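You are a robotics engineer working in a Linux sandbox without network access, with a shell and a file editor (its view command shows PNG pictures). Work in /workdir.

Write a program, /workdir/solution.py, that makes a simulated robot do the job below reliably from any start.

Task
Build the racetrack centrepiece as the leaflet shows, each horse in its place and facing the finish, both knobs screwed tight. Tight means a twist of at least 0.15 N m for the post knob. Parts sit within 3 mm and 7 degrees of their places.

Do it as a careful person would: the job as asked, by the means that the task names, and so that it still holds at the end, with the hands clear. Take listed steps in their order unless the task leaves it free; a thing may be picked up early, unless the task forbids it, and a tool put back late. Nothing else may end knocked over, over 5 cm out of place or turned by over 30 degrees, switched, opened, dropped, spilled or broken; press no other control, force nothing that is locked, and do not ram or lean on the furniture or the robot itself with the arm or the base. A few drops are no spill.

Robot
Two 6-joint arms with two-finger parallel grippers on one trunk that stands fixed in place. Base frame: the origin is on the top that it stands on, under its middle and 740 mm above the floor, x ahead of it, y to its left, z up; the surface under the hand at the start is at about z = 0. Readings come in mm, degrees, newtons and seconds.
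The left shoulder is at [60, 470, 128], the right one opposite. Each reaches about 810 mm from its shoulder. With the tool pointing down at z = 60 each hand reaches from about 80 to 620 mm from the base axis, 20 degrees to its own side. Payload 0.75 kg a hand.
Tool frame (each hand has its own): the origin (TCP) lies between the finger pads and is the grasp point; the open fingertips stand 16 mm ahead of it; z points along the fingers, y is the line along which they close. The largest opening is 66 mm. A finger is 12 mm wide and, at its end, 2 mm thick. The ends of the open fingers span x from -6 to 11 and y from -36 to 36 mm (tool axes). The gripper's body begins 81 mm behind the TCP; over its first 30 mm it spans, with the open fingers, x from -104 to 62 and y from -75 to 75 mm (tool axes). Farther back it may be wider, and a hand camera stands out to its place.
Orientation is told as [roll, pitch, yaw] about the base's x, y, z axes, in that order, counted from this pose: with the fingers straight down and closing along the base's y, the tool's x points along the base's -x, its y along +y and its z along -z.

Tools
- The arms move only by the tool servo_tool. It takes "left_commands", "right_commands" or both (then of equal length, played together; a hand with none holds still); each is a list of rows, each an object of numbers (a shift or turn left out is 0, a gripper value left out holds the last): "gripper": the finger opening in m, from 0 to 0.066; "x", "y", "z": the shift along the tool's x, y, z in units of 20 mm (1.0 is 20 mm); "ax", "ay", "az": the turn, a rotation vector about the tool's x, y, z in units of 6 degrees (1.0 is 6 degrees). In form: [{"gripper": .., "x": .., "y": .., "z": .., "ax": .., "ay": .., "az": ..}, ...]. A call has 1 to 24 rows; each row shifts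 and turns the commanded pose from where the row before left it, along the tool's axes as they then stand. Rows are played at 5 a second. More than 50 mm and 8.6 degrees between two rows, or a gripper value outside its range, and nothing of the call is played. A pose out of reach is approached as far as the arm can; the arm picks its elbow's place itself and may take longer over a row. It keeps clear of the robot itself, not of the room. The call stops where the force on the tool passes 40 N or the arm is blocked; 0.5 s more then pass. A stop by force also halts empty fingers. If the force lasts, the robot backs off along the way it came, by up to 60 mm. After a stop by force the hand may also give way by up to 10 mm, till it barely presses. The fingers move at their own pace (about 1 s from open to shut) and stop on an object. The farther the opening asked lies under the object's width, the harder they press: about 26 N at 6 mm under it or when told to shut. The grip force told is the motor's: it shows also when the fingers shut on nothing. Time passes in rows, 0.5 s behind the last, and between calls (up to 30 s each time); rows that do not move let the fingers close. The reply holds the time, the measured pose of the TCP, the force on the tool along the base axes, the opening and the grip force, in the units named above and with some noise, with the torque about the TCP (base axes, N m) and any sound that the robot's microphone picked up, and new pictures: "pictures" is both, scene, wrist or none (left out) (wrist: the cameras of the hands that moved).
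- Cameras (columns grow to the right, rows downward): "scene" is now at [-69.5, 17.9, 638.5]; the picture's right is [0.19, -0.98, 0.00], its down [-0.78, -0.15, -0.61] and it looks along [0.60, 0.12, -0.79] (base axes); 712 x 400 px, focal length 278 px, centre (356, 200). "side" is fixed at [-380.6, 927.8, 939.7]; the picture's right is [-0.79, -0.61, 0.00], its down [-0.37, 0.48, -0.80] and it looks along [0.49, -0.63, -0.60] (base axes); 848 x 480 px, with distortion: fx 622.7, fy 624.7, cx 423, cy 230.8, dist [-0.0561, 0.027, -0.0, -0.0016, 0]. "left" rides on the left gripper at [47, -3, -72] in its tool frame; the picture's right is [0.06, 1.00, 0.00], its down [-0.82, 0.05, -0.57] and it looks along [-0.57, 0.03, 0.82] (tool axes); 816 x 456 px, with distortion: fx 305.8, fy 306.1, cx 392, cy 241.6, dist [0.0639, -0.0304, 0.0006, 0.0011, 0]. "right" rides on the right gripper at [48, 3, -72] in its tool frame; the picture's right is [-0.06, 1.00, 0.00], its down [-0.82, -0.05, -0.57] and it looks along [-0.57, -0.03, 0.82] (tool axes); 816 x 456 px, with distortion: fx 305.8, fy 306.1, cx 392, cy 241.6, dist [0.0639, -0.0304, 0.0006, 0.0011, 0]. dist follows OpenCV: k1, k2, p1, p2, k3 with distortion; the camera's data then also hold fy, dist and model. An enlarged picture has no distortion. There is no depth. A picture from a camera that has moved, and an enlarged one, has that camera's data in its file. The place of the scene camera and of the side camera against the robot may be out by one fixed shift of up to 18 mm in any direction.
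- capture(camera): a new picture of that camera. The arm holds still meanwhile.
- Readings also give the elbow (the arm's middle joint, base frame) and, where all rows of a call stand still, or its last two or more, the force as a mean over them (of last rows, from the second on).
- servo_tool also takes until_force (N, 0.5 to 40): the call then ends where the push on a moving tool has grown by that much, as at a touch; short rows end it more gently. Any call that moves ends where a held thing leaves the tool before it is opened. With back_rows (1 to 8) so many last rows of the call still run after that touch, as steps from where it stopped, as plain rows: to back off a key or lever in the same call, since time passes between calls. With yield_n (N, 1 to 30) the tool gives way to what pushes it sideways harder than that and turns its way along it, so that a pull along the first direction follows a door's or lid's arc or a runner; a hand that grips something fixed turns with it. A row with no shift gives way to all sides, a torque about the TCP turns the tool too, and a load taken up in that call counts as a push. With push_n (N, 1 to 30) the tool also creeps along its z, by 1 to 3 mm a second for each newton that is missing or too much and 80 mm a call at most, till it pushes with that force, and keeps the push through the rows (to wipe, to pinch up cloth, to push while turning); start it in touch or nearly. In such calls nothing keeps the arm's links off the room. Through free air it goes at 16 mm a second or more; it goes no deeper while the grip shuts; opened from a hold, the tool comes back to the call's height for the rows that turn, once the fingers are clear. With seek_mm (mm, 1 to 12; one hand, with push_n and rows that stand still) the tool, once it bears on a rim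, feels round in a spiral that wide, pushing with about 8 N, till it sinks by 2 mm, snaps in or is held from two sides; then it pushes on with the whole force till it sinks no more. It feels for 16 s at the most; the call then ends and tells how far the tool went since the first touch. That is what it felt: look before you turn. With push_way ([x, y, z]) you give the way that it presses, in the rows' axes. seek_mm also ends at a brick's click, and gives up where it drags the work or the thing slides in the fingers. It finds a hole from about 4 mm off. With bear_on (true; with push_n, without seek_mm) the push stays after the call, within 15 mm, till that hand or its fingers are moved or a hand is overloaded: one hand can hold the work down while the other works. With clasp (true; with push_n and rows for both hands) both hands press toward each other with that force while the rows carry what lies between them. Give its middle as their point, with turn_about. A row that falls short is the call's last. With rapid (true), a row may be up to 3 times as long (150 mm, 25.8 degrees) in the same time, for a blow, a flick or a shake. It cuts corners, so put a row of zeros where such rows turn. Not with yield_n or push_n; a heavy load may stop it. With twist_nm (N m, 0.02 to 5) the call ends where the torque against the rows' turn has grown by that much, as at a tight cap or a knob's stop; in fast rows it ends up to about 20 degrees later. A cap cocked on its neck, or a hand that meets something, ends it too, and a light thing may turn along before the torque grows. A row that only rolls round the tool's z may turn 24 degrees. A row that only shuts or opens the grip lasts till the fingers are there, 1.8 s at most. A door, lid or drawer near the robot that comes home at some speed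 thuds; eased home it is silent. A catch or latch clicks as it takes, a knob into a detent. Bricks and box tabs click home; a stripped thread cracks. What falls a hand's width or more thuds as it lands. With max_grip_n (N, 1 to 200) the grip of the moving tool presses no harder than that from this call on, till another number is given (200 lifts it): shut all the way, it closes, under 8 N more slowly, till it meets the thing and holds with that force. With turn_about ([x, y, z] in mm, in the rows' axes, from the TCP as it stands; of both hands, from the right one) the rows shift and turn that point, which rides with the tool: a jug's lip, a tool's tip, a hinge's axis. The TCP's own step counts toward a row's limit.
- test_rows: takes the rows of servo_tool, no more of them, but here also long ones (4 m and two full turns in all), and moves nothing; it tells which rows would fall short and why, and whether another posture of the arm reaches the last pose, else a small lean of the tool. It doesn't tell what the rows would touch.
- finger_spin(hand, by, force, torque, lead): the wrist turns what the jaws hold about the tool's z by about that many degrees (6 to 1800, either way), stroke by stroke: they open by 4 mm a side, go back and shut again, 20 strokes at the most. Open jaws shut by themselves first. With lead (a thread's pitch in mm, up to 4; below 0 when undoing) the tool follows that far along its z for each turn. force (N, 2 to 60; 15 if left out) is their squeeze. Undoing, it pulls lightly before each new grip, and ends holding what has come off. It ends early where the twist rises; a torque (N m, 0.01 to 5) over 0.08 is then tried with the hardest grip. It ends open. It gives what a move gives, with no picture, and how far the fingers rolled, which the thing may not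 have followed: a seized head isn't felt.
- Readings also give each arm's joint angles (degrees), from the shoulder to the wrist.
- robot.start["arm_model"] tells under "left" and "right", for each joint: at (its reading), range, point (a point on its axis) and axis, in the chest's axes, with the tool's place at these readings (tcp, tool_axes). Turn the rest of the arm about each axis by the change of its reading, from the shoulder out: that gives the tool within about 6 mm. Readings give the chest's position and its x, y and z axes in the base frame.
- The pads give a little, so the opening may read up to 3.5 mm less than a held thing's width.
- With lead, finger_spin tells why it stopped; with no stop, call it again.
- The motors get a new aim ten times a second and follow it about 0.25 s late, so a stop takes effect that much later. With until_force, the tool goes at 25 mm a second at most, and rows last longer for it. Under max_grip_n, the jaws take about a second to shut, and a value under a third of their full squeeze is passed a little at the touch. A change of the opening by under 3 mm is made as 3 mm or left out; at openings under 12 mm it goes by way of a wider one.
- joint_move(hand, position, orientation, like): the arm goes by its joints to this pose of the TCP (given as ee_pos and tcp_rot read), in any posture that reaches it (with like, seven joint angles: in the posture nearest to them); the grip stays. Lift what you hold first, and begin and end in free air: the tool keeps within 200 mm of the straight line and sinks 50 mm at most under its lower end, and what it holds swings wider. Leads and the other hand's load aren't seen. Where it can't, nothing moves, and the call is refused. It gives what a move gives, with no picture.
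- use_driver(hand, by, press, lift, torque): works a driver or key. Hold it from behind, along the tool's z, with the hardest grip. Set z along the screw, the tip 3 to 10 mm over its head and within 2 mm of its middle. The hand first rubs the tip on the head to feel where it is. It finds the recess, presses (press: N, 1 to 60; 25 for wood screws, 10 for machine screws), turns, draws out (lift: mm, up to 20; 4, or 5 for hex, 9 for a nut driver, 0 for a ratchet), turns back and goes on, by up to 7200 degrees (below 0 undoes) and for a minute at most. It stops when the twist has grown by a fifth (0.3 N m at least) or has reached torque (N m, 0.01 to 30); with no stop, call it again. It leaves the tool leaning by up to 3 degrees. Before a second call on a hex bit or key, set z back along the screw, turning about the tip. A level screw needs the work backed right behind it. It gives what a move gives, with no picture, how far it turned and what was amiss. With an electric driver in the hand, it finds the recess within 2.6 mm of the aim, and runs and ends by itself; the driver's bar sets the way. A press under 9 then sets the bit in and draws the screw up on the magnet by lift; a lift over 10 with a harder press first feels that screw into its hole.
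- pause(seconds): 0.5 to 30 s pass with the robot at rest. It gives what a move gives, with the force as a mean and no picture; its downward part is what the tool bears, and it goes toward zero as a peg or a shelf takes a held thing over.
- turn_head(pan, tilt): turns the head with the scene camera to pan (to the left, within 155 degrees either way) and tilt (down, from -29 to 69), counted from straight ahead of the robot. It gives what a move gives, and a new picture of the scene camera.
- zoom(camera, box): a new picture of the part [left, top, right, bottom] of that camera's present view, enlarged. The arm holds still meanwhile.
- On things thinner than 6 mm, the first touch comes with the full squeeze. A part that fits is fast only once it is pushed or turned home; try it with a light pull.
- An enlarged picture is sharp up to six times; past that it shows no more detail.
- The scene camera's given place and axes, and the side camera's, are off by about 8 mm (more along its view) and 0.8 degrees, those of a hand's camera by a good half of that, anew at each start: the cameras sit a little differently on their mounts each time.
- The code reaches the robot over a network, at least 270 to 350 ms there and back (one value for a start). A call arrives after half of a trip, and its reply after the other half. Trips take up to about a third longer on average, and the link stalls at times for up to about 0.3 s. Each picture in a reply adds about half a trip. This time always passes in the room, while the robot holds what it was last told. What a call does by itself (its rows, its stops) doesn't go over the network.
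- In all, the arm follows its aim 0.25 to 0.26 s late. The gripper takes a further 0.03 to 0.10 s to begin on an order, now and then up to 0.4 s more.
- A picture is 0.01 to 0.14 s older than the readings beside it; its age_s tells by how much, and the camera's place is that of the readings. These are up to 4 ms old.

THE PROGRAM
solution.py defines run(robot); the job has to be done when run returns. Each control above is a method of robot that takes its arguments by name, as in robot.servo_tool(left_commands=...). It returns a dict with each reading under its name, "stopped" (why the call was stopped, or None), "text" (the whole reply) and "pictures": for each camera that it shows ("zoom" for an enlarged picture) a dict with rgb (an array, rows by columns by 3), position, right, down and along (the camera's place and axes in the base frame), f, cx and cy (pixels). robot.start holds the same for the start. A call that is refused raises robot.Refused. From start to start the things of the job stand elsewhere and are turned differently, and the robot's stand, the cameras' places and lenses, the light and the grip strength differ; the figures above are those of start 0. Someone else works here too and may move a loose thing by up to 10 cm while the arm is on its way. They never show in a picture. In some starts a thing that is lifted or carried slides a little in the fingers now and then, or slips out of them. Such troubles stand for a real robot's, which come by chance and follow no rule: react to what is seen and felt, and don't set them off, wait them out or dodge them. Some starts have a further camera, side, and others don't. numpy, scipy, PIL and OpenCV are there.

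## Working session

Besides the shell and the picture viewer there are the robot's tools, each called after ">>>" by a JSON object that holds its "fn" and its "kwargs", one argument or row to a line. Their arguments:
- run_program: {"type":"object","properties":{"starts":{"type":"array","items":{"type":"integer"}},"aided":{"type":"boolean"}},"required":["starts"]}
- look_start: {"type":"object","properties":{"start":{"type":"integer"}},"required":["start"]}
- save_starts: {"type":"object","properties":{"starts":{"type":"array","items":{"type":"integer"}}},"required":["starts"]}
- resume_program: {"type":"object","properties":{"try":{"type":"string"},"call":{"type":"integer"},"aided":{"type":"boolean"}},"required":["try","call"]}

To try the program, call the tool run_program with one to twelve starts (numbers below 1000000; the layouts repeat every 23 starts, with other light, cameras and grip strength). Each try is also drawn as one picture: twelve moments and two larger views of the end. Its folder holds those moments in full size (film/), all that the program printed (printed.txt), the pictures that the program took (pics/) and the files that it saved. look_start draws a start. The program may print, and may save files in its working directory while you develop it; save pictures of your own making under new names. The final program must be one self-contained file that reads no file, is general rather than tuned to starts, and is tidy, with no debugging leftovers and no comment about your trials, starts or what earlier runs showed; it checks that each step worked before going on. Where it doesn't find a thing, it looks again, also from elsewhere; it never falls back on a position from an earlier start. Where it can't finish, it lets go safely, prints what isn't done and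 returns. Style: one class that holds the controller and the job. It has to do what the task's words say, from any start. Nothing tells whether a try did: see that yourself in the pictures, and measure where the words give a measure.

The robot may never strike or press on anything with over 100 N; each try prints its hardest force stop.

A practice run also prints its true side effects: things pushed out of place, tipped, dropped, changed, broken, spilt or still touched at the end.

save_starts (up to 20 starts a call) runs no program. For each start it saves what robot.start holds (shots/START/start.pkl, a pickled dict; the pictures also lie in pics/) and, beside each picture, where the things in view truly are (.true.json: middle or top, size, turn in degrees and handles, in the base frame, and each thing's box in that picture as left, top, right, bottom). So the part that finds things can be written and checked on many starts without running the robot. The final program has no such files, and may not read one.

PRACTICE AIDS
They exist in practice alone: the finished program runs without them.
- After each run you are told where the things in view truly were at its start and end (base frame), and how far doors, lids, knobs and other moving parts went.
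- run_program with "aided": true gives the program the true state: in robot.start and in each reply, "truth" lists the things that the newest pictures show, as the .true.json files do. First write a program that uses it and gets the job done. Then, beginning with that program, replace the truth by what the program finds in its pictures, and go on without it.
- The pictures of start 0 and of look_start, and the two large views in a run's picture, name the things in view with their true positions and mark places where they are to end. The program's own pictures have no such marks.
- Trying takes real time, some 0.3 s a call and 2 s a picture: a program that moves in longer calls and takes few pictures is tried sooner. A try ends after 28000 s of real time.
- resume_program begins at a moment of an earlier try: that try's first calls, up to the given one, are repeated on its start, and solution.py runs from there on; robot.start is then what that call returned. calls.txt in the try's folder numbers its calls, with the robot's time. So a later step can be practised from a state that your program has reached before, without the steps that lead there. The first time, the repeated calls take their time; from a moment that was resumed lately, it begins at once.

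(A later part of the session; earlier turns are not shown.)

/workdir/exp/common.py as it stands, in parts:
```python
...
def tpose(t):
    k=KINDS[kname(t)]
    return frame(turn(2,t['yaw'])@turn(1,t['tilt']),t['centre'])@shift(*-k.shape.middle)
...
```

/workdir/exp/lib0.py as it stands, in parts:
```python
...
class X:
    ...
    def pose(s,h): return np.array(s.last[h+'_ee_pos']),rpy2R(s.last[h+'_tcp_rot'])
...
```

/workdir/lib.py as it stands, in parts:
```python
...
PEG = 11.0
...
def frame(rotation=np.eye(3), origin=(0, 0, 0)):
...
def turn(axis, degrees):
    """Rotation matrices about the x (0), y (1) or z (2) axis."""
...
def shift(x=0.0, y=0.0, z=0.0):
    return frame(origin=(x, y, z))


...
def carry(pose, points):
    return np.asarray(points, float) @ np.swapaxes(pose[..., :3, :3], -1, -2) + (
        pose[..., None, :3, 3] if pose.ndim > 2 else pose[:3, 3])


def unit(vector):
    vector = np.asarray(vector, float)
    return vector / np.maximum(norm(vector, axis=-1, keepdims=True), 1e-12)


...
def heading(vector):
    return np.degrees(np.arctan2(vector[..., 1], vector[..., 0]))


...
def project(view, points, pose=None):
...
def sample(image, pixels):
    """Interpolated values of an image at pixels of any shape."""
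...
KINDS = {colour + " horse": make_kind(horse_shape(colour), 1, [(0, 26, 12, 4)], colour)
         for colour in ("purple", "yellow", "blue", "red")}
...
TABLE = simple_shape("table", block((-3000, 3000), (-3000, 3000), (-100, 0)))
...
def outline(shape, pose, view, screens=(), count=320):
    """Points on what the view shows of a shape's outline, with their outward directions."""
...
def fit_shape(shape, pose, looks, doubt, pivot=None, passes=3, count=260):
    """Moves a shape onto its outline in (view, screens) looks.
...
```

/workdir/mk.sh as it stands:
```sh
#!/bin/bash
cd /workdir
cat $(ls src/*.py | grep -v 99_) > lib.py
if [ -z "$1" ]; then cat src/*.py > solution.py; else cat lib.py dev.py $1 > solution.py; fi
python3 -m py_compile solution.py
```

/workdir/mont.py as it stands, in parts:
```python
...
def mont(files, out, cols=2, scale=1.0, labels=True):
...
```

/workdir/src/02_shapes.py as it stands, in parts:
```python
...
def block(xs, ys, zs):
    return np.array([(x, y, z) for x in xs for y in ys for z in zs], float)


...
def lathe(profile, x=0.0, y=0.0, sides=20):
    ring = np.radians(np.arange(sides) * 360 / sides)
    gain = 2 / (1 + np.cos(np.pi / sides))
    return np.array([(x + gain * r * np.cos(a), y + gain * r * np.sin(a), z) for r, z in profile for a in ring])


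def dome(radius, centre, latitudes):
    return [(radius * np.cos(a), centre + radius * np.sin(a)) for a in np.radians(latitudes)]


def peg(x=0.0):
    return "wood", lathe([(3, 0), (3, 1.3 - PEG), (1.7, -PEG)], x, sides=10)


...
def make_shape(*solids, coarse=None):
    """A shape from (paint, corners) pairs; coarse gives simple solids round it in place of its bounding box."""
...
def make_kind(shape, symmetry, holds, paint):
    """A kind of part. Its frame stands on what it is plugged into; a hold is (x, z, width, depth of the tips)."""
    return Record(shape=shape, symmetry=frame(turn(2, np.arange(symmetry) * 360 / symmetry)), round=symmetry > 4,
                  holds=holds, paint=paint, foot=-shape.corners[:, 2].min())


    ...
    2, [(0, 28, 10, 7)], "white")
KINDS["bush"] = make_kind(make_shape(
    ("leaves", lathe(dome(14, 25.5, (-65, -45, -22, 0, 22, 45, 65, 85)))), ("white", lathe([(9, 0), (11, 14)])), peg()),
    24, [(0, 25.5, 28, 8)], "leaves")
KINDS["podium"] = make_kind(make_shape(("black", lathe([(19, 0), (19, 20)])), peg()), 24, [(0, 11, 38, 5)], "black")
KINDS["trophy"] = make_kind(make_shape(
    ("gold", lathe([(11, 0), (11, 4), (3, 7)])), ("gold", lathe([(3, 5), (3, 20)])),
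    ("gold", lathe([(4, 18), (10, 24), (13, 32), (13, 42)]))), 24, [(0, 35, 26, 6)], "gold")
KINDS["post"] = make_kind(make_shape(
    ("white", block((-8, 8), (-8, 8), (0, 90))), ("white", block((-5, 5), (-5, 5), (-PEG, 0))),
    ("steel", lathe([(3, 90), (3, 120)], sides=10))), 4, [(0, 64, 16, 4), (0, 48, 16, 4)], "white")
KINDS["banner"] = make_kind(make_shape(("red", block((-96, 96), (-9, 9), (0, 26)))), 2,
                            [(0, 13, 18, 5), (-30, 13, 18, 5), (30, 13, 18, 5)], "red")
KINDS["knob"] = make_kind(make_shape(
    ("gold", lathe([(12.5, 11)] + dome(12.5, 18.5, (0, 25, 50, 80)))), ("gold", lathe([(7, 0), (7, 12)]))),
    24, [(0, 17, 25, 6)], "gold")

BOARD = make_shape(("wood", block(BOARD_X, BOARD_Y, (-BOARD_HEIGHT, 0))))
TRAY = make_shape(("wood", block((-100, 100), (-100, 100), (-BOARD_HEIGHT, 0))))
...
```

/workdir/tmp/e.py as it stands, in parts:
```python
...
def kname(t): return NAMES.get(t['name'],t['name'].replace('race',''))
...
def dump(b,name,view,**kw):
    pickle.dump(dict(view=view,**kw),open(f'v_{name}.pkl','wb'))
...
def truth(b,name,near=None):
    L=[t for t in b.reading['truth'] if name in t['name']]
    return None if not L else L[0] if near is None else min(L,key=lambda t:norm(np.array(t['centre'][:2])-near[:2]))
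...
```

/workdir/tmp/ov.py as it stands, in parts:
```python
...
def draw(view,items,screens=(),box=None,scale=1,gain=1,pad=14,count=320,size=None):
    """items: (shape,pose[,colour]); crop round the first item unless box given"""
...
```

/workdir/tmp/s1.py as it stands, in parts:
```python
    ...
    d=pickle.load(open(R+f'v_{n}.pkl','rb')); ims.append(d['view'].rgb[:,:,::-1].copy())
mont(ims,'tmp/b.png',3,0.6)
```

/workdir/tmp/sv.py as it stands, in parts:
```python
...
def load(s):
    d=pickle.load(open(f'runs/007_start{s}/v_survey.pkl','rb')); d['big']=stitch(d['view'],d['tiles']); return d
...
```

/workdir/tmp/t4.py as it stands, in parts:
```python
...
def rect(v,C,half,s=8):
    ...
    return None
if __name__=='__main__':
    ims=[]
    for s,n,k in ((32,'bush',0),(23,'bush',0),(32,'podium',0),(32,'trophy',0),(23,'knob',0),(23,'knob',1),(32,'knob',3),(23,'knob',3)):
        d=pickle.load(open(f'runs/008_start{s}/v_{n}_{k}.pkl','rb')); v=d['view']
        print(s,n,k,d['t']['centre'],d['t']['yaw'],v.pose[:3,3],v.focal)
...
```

View /workdir/tmp/a.png

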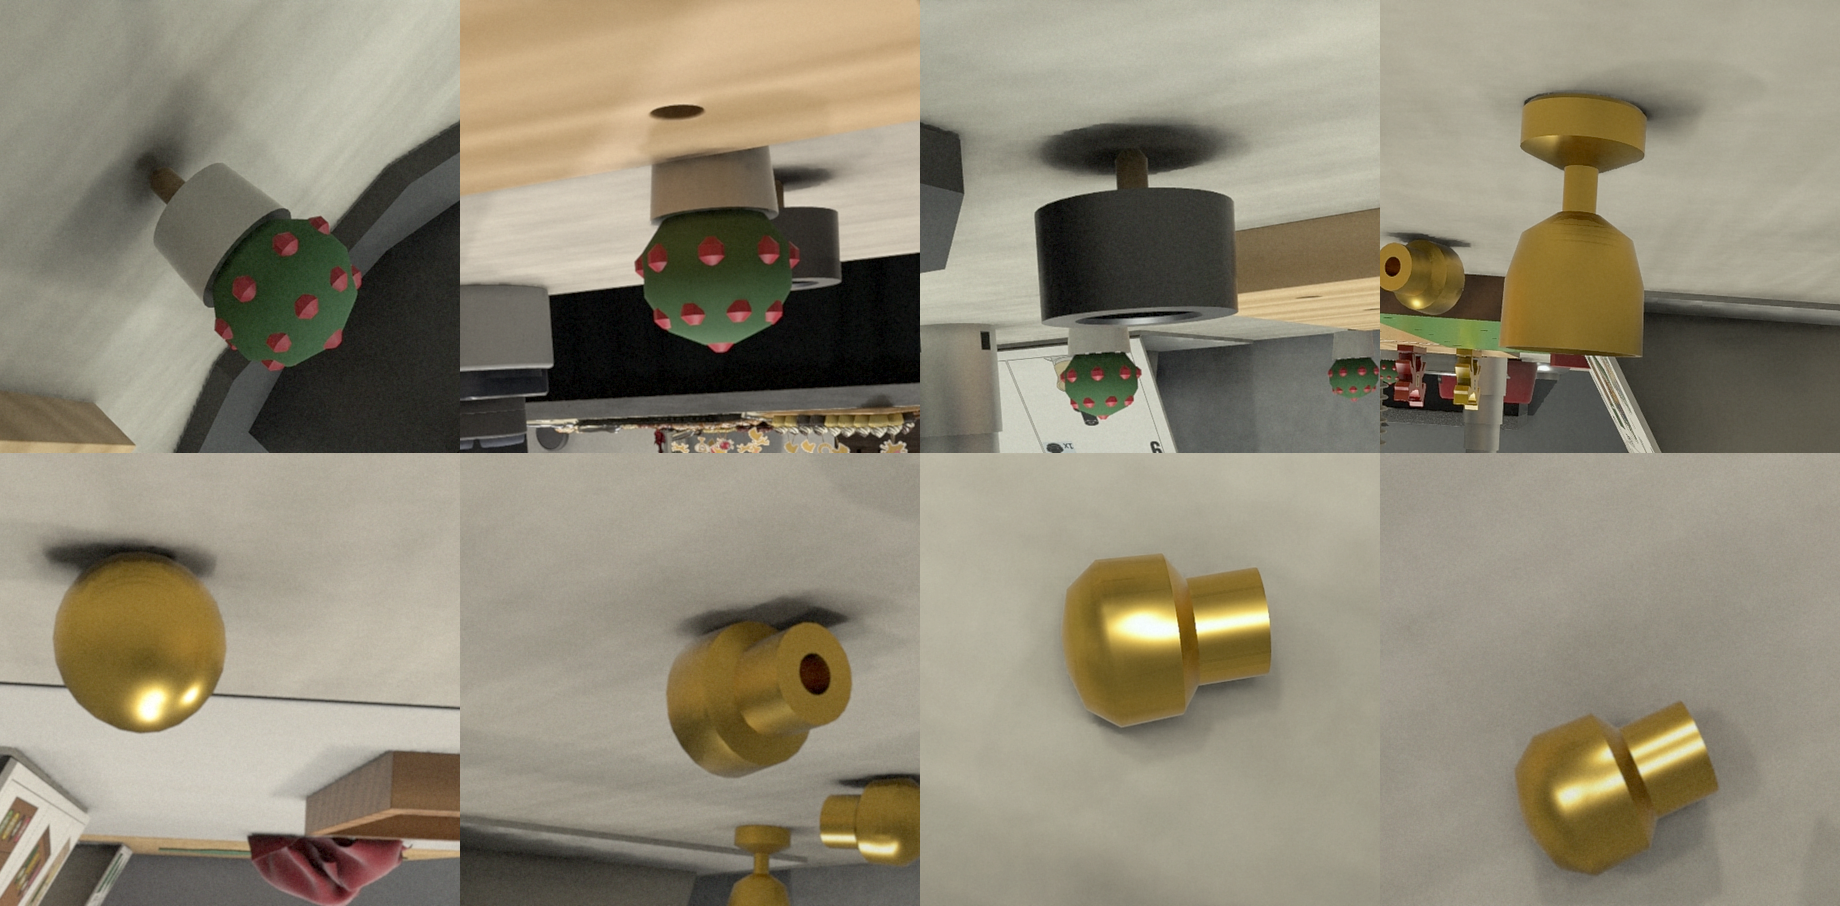

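```bash
cd /workdir && cat > tmp/t5.py <<'E'
from t4 import *
def views(s,n): return [pickle.load(open(f'runs/008_start{s}/v_{n}_{k}.pkl','rb')) for k in range(4) if os.path.exists(f'runs/008_start{s}/v_{n}_{k}.pkl')]
def fitall(s,n,ks=None):
    D=views(s,n); t=D[0]['t']; k=KINDS[n]; P=tpose(t)
    if n=='knob': P=frame(turn(2,t['yaw']+180)@turn(1,93),t['centre'])@shift(*-k.shape.middle)
    scr=[(TABLE,shift(z=17.5),0)] if t['centre'][2]>(np.ptp(k.shape.corners[:,2])/2+3) else []
    f=max((fit_shape(k.shape,shift(a,b)@P@frame(np.eye(3)) if fl==0 else shift(a,b)@shift(*t['centre'])@frame(turn(2,180))@shift(*np.negative(t['centre']))@P,[(d['view'],scr) for d in D],(4,4,1.5,0,0,0 if k.round and n!='knob' else 3)) for a in (-6,0,6) for b in (-6,0,6) for fl in ((0,1) if n=='knob' else (0,))),key=lambda f:f.score)
    return D,f,scr
if __name__=='__main__':
    ims=[]
    for s,n,k,half in ((32,'bush',0,(22,-3,58)),(32,'podium',0,(25,-3,45)),(32,'trophy',0,(22,-3,50))):
        D,f,_=fitall(s,n); print(n,f.pose[:3,3],f.scores,D[k]['view'].pose[:3,3]-f.pose[:3,3])
        ims.append(rect(D[k]['view'],f.pose[:3,3],half,9))
    D,f,_=fitall(32,'knob'); v=D[3]['view']; print('knob',f.pose[:3,3],f.scores)
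    U,V=np.meshgrid(np.arange(-22,22,1/9),np.arange(45,-10,-1/9)); side=unit(np.cross(f.pose[:3,2],(0,0,1)))
    P=f.pose[:3,3]+U[...,None]*side+V[...,None]*f.pose[:3,2]
    im=cv2.remap(v.rgb[:,:,::-1],project(v,P).astype(np.float32),None,cv2.INTER_CUBIC).copy()
    for x in range(-20,22,5): im[:,(x+22)*9]=im[:,(x+22)*9]*.7+(70,70,0); cv2.putText(im,str(x),((x+22)*9,10),0,.35,(0,0,255))
    for z in range(-5,45,5): im[(45-z)*9]=im[(45-z)*9]*.7+(70,70,0); cv2.putText(im,str(z),(0,(45-z)*9),0,.35,(0,0,255))
    ims.append(im); mont(ims,'tmp/a.png',4)
    ims=[]
    for s,k in ((32,0),(32,1),(23,0),(23,1)):
        D,f,_=fitall(s,'post'); print('post',f.pose[:3,3],f.scores,D[k]['view'].pose[:3,3]-f.pose[:3,3])
        ims.append(rect(D[k]['view'],f.pose[:3,3],(20,10,145),6))
    D,f,scr=fitall(32,'podium'); ims.append(draw(D[3]['view'],[(KINDS['podium'].shape,f.pose)],size=(240,400),gain=2))
    D,f,scr=fitall(32,'banner'); ims.append(cv2.rotate(draw(D[3]['view'],[(KINDS['banner'].shape,f.pose)],size=(800,240)),0)[:810,:240]); print(f.scores)
    mont(ims,'tmp/b.png',6)
E
python3 tmp/t5.py
```

```text
bush [ 277.95 -459.2    13.76] [np.float64(0.5409162904757661), np.float64(0.5493919819137411), np.float64(0.6173534632312881), np.float64(0.6647685295458964)] [182.47  -2.69  77.45]
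podium [ 125.89 -352.6    13.09] [np.float64(0.6313813676108502), np.float64(0.46475220956604424), np.float64(0.7921598360817461), np.float64(0.5066937904591614)] [-154.21   92.71   34.85]
trophy [507.84 457.56   0.22] [np.float64(0.3792051627039656), np.float64(0.6972036002260193), np.float64(0.7809569651646694), np.float64(0.5984265279084555)] [  9.26 185.74  49.22]
knob [439.8  291.67  12.73] [np.float64(0.5821829771936499), np.float64(0.5290658059840143), np.float64(0.6465560637107619), np.float64(0.5148401808835202)]
post [265.68 461.26  17.52] [np.float64(0.618141710905857), np.float64(0.3873136572869894), np.float64(0.5815427073448334), np.float64(0.4817025962036151)] [  6.12 208.63  88.39]
post [265.68 461.26  17.52] [np.float64(0.618141710905857), np.float64(0.3873136572869894), np.float64(0.5815427073448334), np.float64(0.4817025962036151)] [   6.4  -206.76   94.16]
post [247.37 467.55  17.78] [np.float64(0.6707704468162669), np.float64(0.6071909928737719), np.float64(0.34202781645868807), np.float64(0.37805576573101984)] [-155.45  175.77   60.72]
post [247.37 467.55  17.78] [np.float64(0.6707704468162669), np.float64(0.6071909928737719), np.float64(0.34202781645868807), np.float64(0.37805576573101984)] [-178.31 -154.13  117.2 ]
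[np.float64(0.2683787175576443), np.float64(0.6759093891238441), np.float64(0.6457092207647273), np.float64(0.6825535399333559)]
```

View /workdir/tmp/a.png

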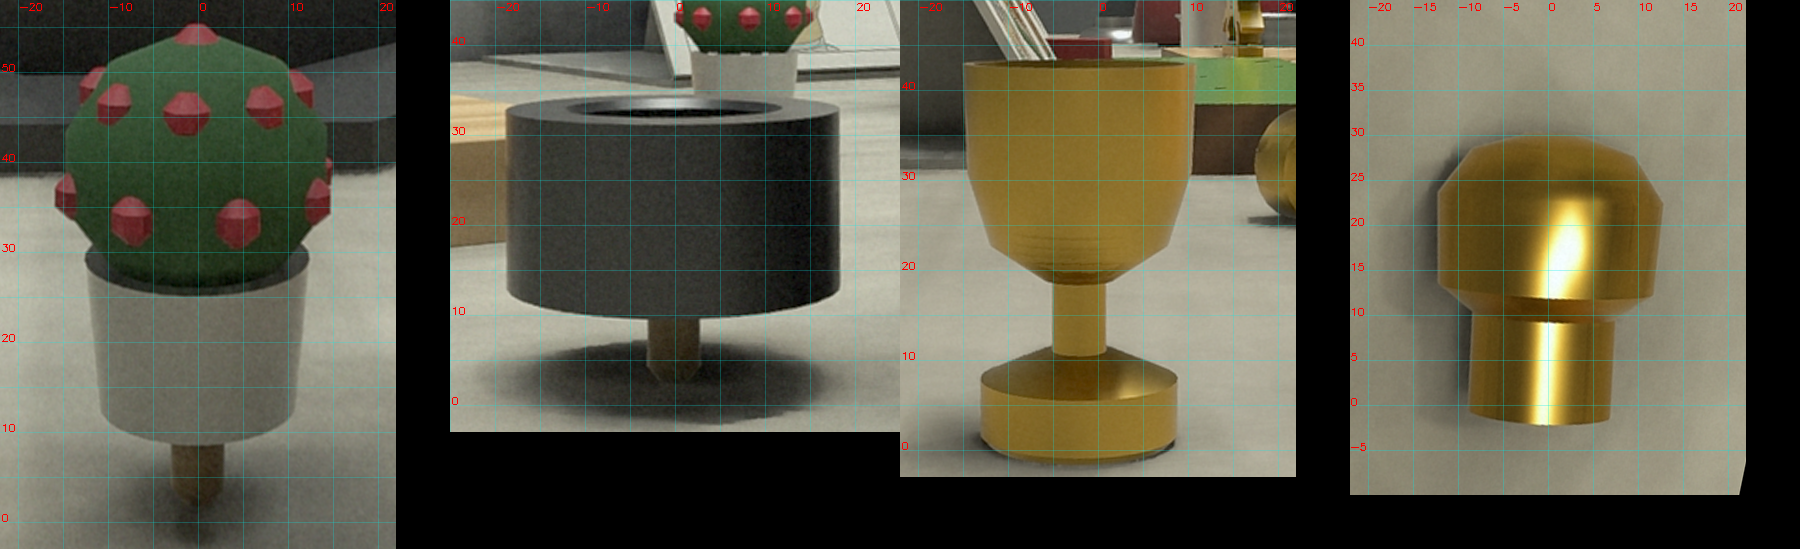

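View /workdir/tmp/b.png

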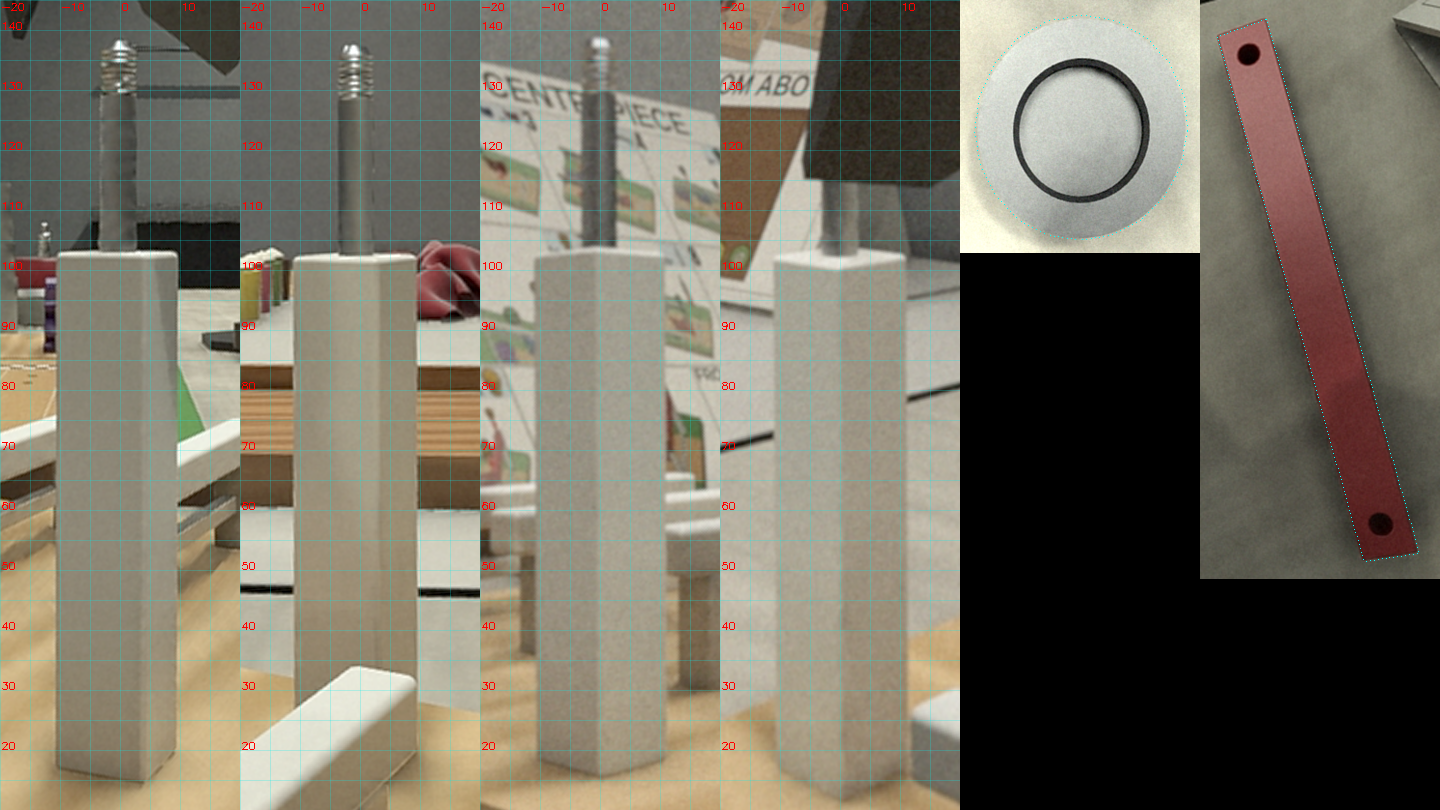

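```bash
cd /workdir
python3 - <<'E'
s=open('src/02_shapes.py').read()
a=s.index('KINDS["bush"]'); e=s.index('KINDS["banner"]')
s=s[:a]+'''KINDS["bush"] = make_kind(make_shape(
    ("leaves", lathe([(10.5, 16), (13.2, 20), (14.7, 26), (13.4, 32), (9, 37.4), (1, 40.3)])),
    ("white", lathe([(10.8, 0), (12.4, 16)])), peg()), 24, [(0, 26, 29, 8)], "leaves")
KINDS["podium"] = make_kind(make_shape(("black", lathe([(19, 0), (19, 20)])), peg()), 24, [(0, 11, 38, 5)], "black")
KINDS["trophy"] = make_kind(make_shape(
    ("gold", lathe([(11, 0), (11, 6.5), (3, 10)])), ("gold", lathe([(3, 9), (3, 19)], sides=10)),
    ("gold", lathe([(4, 18), (10, 21.7), (12.5, 29.5), (13, 42)]))), 24, [(0, 34, 25.5, 6)], "gold")
KINDS["post"] = make_kind(make_shape(
    ("white", block((-8, 8), (-8, 8), (0, 84))), ("wood", block((-4, 4), (-4, 4), (-PEG, 0))),
    ("steel", lathe([(3, 84), (3, 118), (1.6, 120)], sides=10))), 4, [(0, 62, 16, 4), (0, 46, 16, 4)], "white")
'''+s[e:]
a=s.index('KINDS["knob"]'); e=s.index('BOARD = make')
s=s[:a]+'''KINDS["knob"] = make_kind(make_shape(
    ("gold", lathe([(8, 11), (12, 13.5), (12.6, 24), (9, 29), (3, 31)])), ("gold", lathe([(8, 0), (8, 12)]))),
    24, [(0, 20, 25, 6)], "gold")

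'''+s[e:]
a=s.index('def dome'); e=s.index('def peg')
s=s[:a]+s[e:]
open('src/02_shapes.py','w').write(s)
E
./mk.sh tmp/e.py
cat > tmp/t6.py <<'E'
from t5 import *
from collections import defaultdict
C=defaultdict(list); FIT={}
def grab(v,k,P,scr,tag):
    o=outline(k.shape,P,v,scr)
    c=sample(v.rgb,project(v,o.points-1.6*o.outward))
    for p in set(o.paints): C[p].append(c[o.paints==p])
    C['bg'].append(sample(v.rgb,project(v,o.points+3*o.outward)))
for s in range(23,34):
    d=load(s); v=d['big']; FIT[s]=[]
    for t in truth(s):
        n=kname(t); k=KINDS[n]; P=tpose(t)
        scr=[(TABLE,shift(z=18.5),0)] if t['centre'][2]>(np.ptp(k.shape.corners[:,2])/2+3) else []
        Ps=[P] if not t['tilt'] else [frame(turn(2,y)@turn(1,93 if n=='knob' else 82),t['centre'])@shift(*-k.shape.middle) for y in range(0,360,30)]
        f=max((fit_shape(k.shape,shift(a,b,1)@Q,[(v,scr)],(4,4,0,0,0,0 if k.round and not t['tilt'] else 3 if not t['tilt'] else 10)) for Q in Ps for a in (-7,0,7,14) for b in ((-7,0,7) if not t['tilt'] else (0,))),key=lambda f:f.score)
        FIT[s].append((n,f.pose,f.score,t))
        if t['tilt']: print(s,n,t['yaw'],t['tilt'],heading(f.pose[:3,2]).round(),round(f.score,2),end='; ')
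        if f.score>.55: grab(v,k,f.pose,scr,s)
    B=d['board']; g=lambda x0,x1,y0,y1,z=0: sample(v.rgb,project(v,carry(B,np.random.uniform((x0,y0,z),(x1,y1,z),(300,3)))))
    C['track'].append(g(-300,-20,-65,65)); C['grass'].append(g(-300,40,95,145)); C['table'].append(g(-300,-100,-200,-125,-18))
pickle.dump(FIT,open('tmp/fit.pkl','wb'))
for s in (23,32):
    for n in ('bush','podium','trophy','knob','post','banner','fence','blue horse'):
        D,f,scr=fitall(s,n); print('\n',s,n,np.array(f.scores),f.pose[2,3].round(1),end='')
        for d in D: grab(d['full'],KINDS[n],f.pose,scr,s)
print()
for p,L in C.items():
    c=np.concatenate(L).astype(np.float32)[None]/255; h=cv2.cvtColor(c,cv2.COLOR_RGB2HSV)[0]; h[:,0]=np.where(h[:,0]>320,h[:,0]-360,h[:,0])
    q=(3,15,50,85,97); print('%-7s'%p,'H',np.percentile(h[:,0],q).round(),'S',np.percentile(h[:,1],q),'V',np.percentile(h[:,2],q))
E
python3 tmp/t6.py
```

```text
23 knob 87.0 87 -89.0 0.72; 24 bush -128.0 82 149.0 0.77; 24 knob 21.0 87 -160.0 0.62; 25 knob 91.0 87 -83.0 0.84; 26 knob -154.0 87 26.0 0.88; 27 knob -57.0 87 119.0 0.88; 28 knob -146.0 87 34.0 0.83; 29 knob 128.0 87 -48.0 0.73; 30 knob 170.0 87 -6.0 0.78; 31 knob -66.0 87 110.0 0.73; 32 knob 117.0 87 -58.0 0.88; 33 bush -159.0 82 104.0 0.72; 33 knob 176.0 87 -3.0 0.79; 
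 23 bush [0.34 0.76 0.67 0.91] 9.8
 23 podium [0.88 0.93 0.44 0.57] 8.8
 23 trophy [0.84] -1.6
 23 knob [0.69 0.35 0.71 0.67] 10.3
 23 post [0.72 0.66 0.38 0.34] 18.2
 23 banner [0.71 0.76 0.74 0.82] -1.9
 23 fence [0.71 0.5  0.17 0.6 ] 17.4
 23 blue horse [0.56 0.68 0.41 0.84] 15.9
 32 bush [0.76 0.72 0.67 0.68] 13.3
 32 podium [0.63 0.46 0.79 0.51] 13.1
 32 trophy [0.39 0.85 0.83 0.57] 0.4
 32 knob [0.66 0.5  0.82 0.8 ] 11.9
 32 post [0.46 0.6  0.67 0.56] 17.5
 32 banner [0.27 0.68 0.65 0.68] 0.4
 32 fence [0.77 0.61 0.74] 17.1
 32 blue horse [0.4  0.65 0.5  0.67] 19.3
white   H [17. 30. 36. 46. 68.] S [0.02 0.1  0.24 0.37 0.47] V [0.31 0.45 0.62 0.89 1.  ]
bg      H [27. 31. 37. 44. 60.] S [0.09 0.14 0.22 0.47 0.54] V [0.24 0.42 0.59 0.74 0.85]
red     H [-1.  2.  6. 14. 31.] S [0.31 0.47 0.65 0.73 0.81] V [0.22 0.29 0.48 0.63 0.77]
blue    H [ 20. 219. 222. 232. 260.] S [0.1  0.26 0.49 0.64 0.7 ] V [0.19 0.29 0.43 0.62 0.71]
yellow  H [37. 39. 42. 45. 47.] S [0.65 0.73 0.8  0.85 0.89] V [0.34 0.51 0.69 0.9  0.97]
purple  H [-35. 263. 277. 300. 315.] S [0.29 0.35 0.45 0.51 0.55] V [0.2  0.27 0.38 0.54 0.61]
steel   H [ 20.  29.  37.  54. 210.] S [0.01 0.06 0.16 0.29 0.37] V [0.15 0.28 0.44 0.62 0.8 ]
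leaves  H [  0.  15.  81. 105. 114.] S [0.34 0.4  0.45 0.57 0.68] V [0.15 0.23 0.31 0.45 0.67]
wood    H [28. 30. 35. 40. 44.] S [0.13 0.22 0.43 0.67 0.82] V [0.06 0.09 0.15 0.47 0.95]
black   H [  0.  25.  37.  60. 140.] S [0.03 0.06 0.15 0.25 0.49] V [0.1  0.13 0.22 0.36 0.56]
gold    H [32. 35. 38. 41. 45.] S [0.23 0.56 0.67 0.77 0.88] V [0.21 0.29 0.4  0.53 0.75]
track   H [31. 31. 34. 35. 36.] S [0.44 0.47 0.53 0.55 0.57] V [0.63 0.69 0.79 0.89 0.94]
grass   H [ 96.  99. 101. 107. 109.] S [0.5  0.52 0.55 0.57 0.58] V [0.41 0.43 0.51 0.58 0.61]
table   H [26. 30. 39. 42. 46.] S [0.07 0.09 0.18 0.21 0.23] V [0.61 0.68 0.78 0.87 0.92]
```

```bash
cd /workdir && ls && cat mk.sh && wc -l src/*.py
```

```text
__pycache__
dev.py
exp
lib.py
mk.sh
mont.py
pics
runs
shots
solution.py
src
start0
tab.py
tmp
#!/bin/bash
cd /workdir
cat $(ls src/*.py | grep -v 99_) > lib.py
if [ -z "$1" ]; then cat src/*.py > solution.py; else cat lib.py dev.py $1 > solution.py; fi
python3 -m py_compile solution.py
   36 src/00_head.py
  131 src/01_geom.py
  153 src/02_shapes.py
  135 src/03_vision.py
  215 src/10_core.py
  174 src/20_calib.py
  149 src/30_plan.py
  993 total
```

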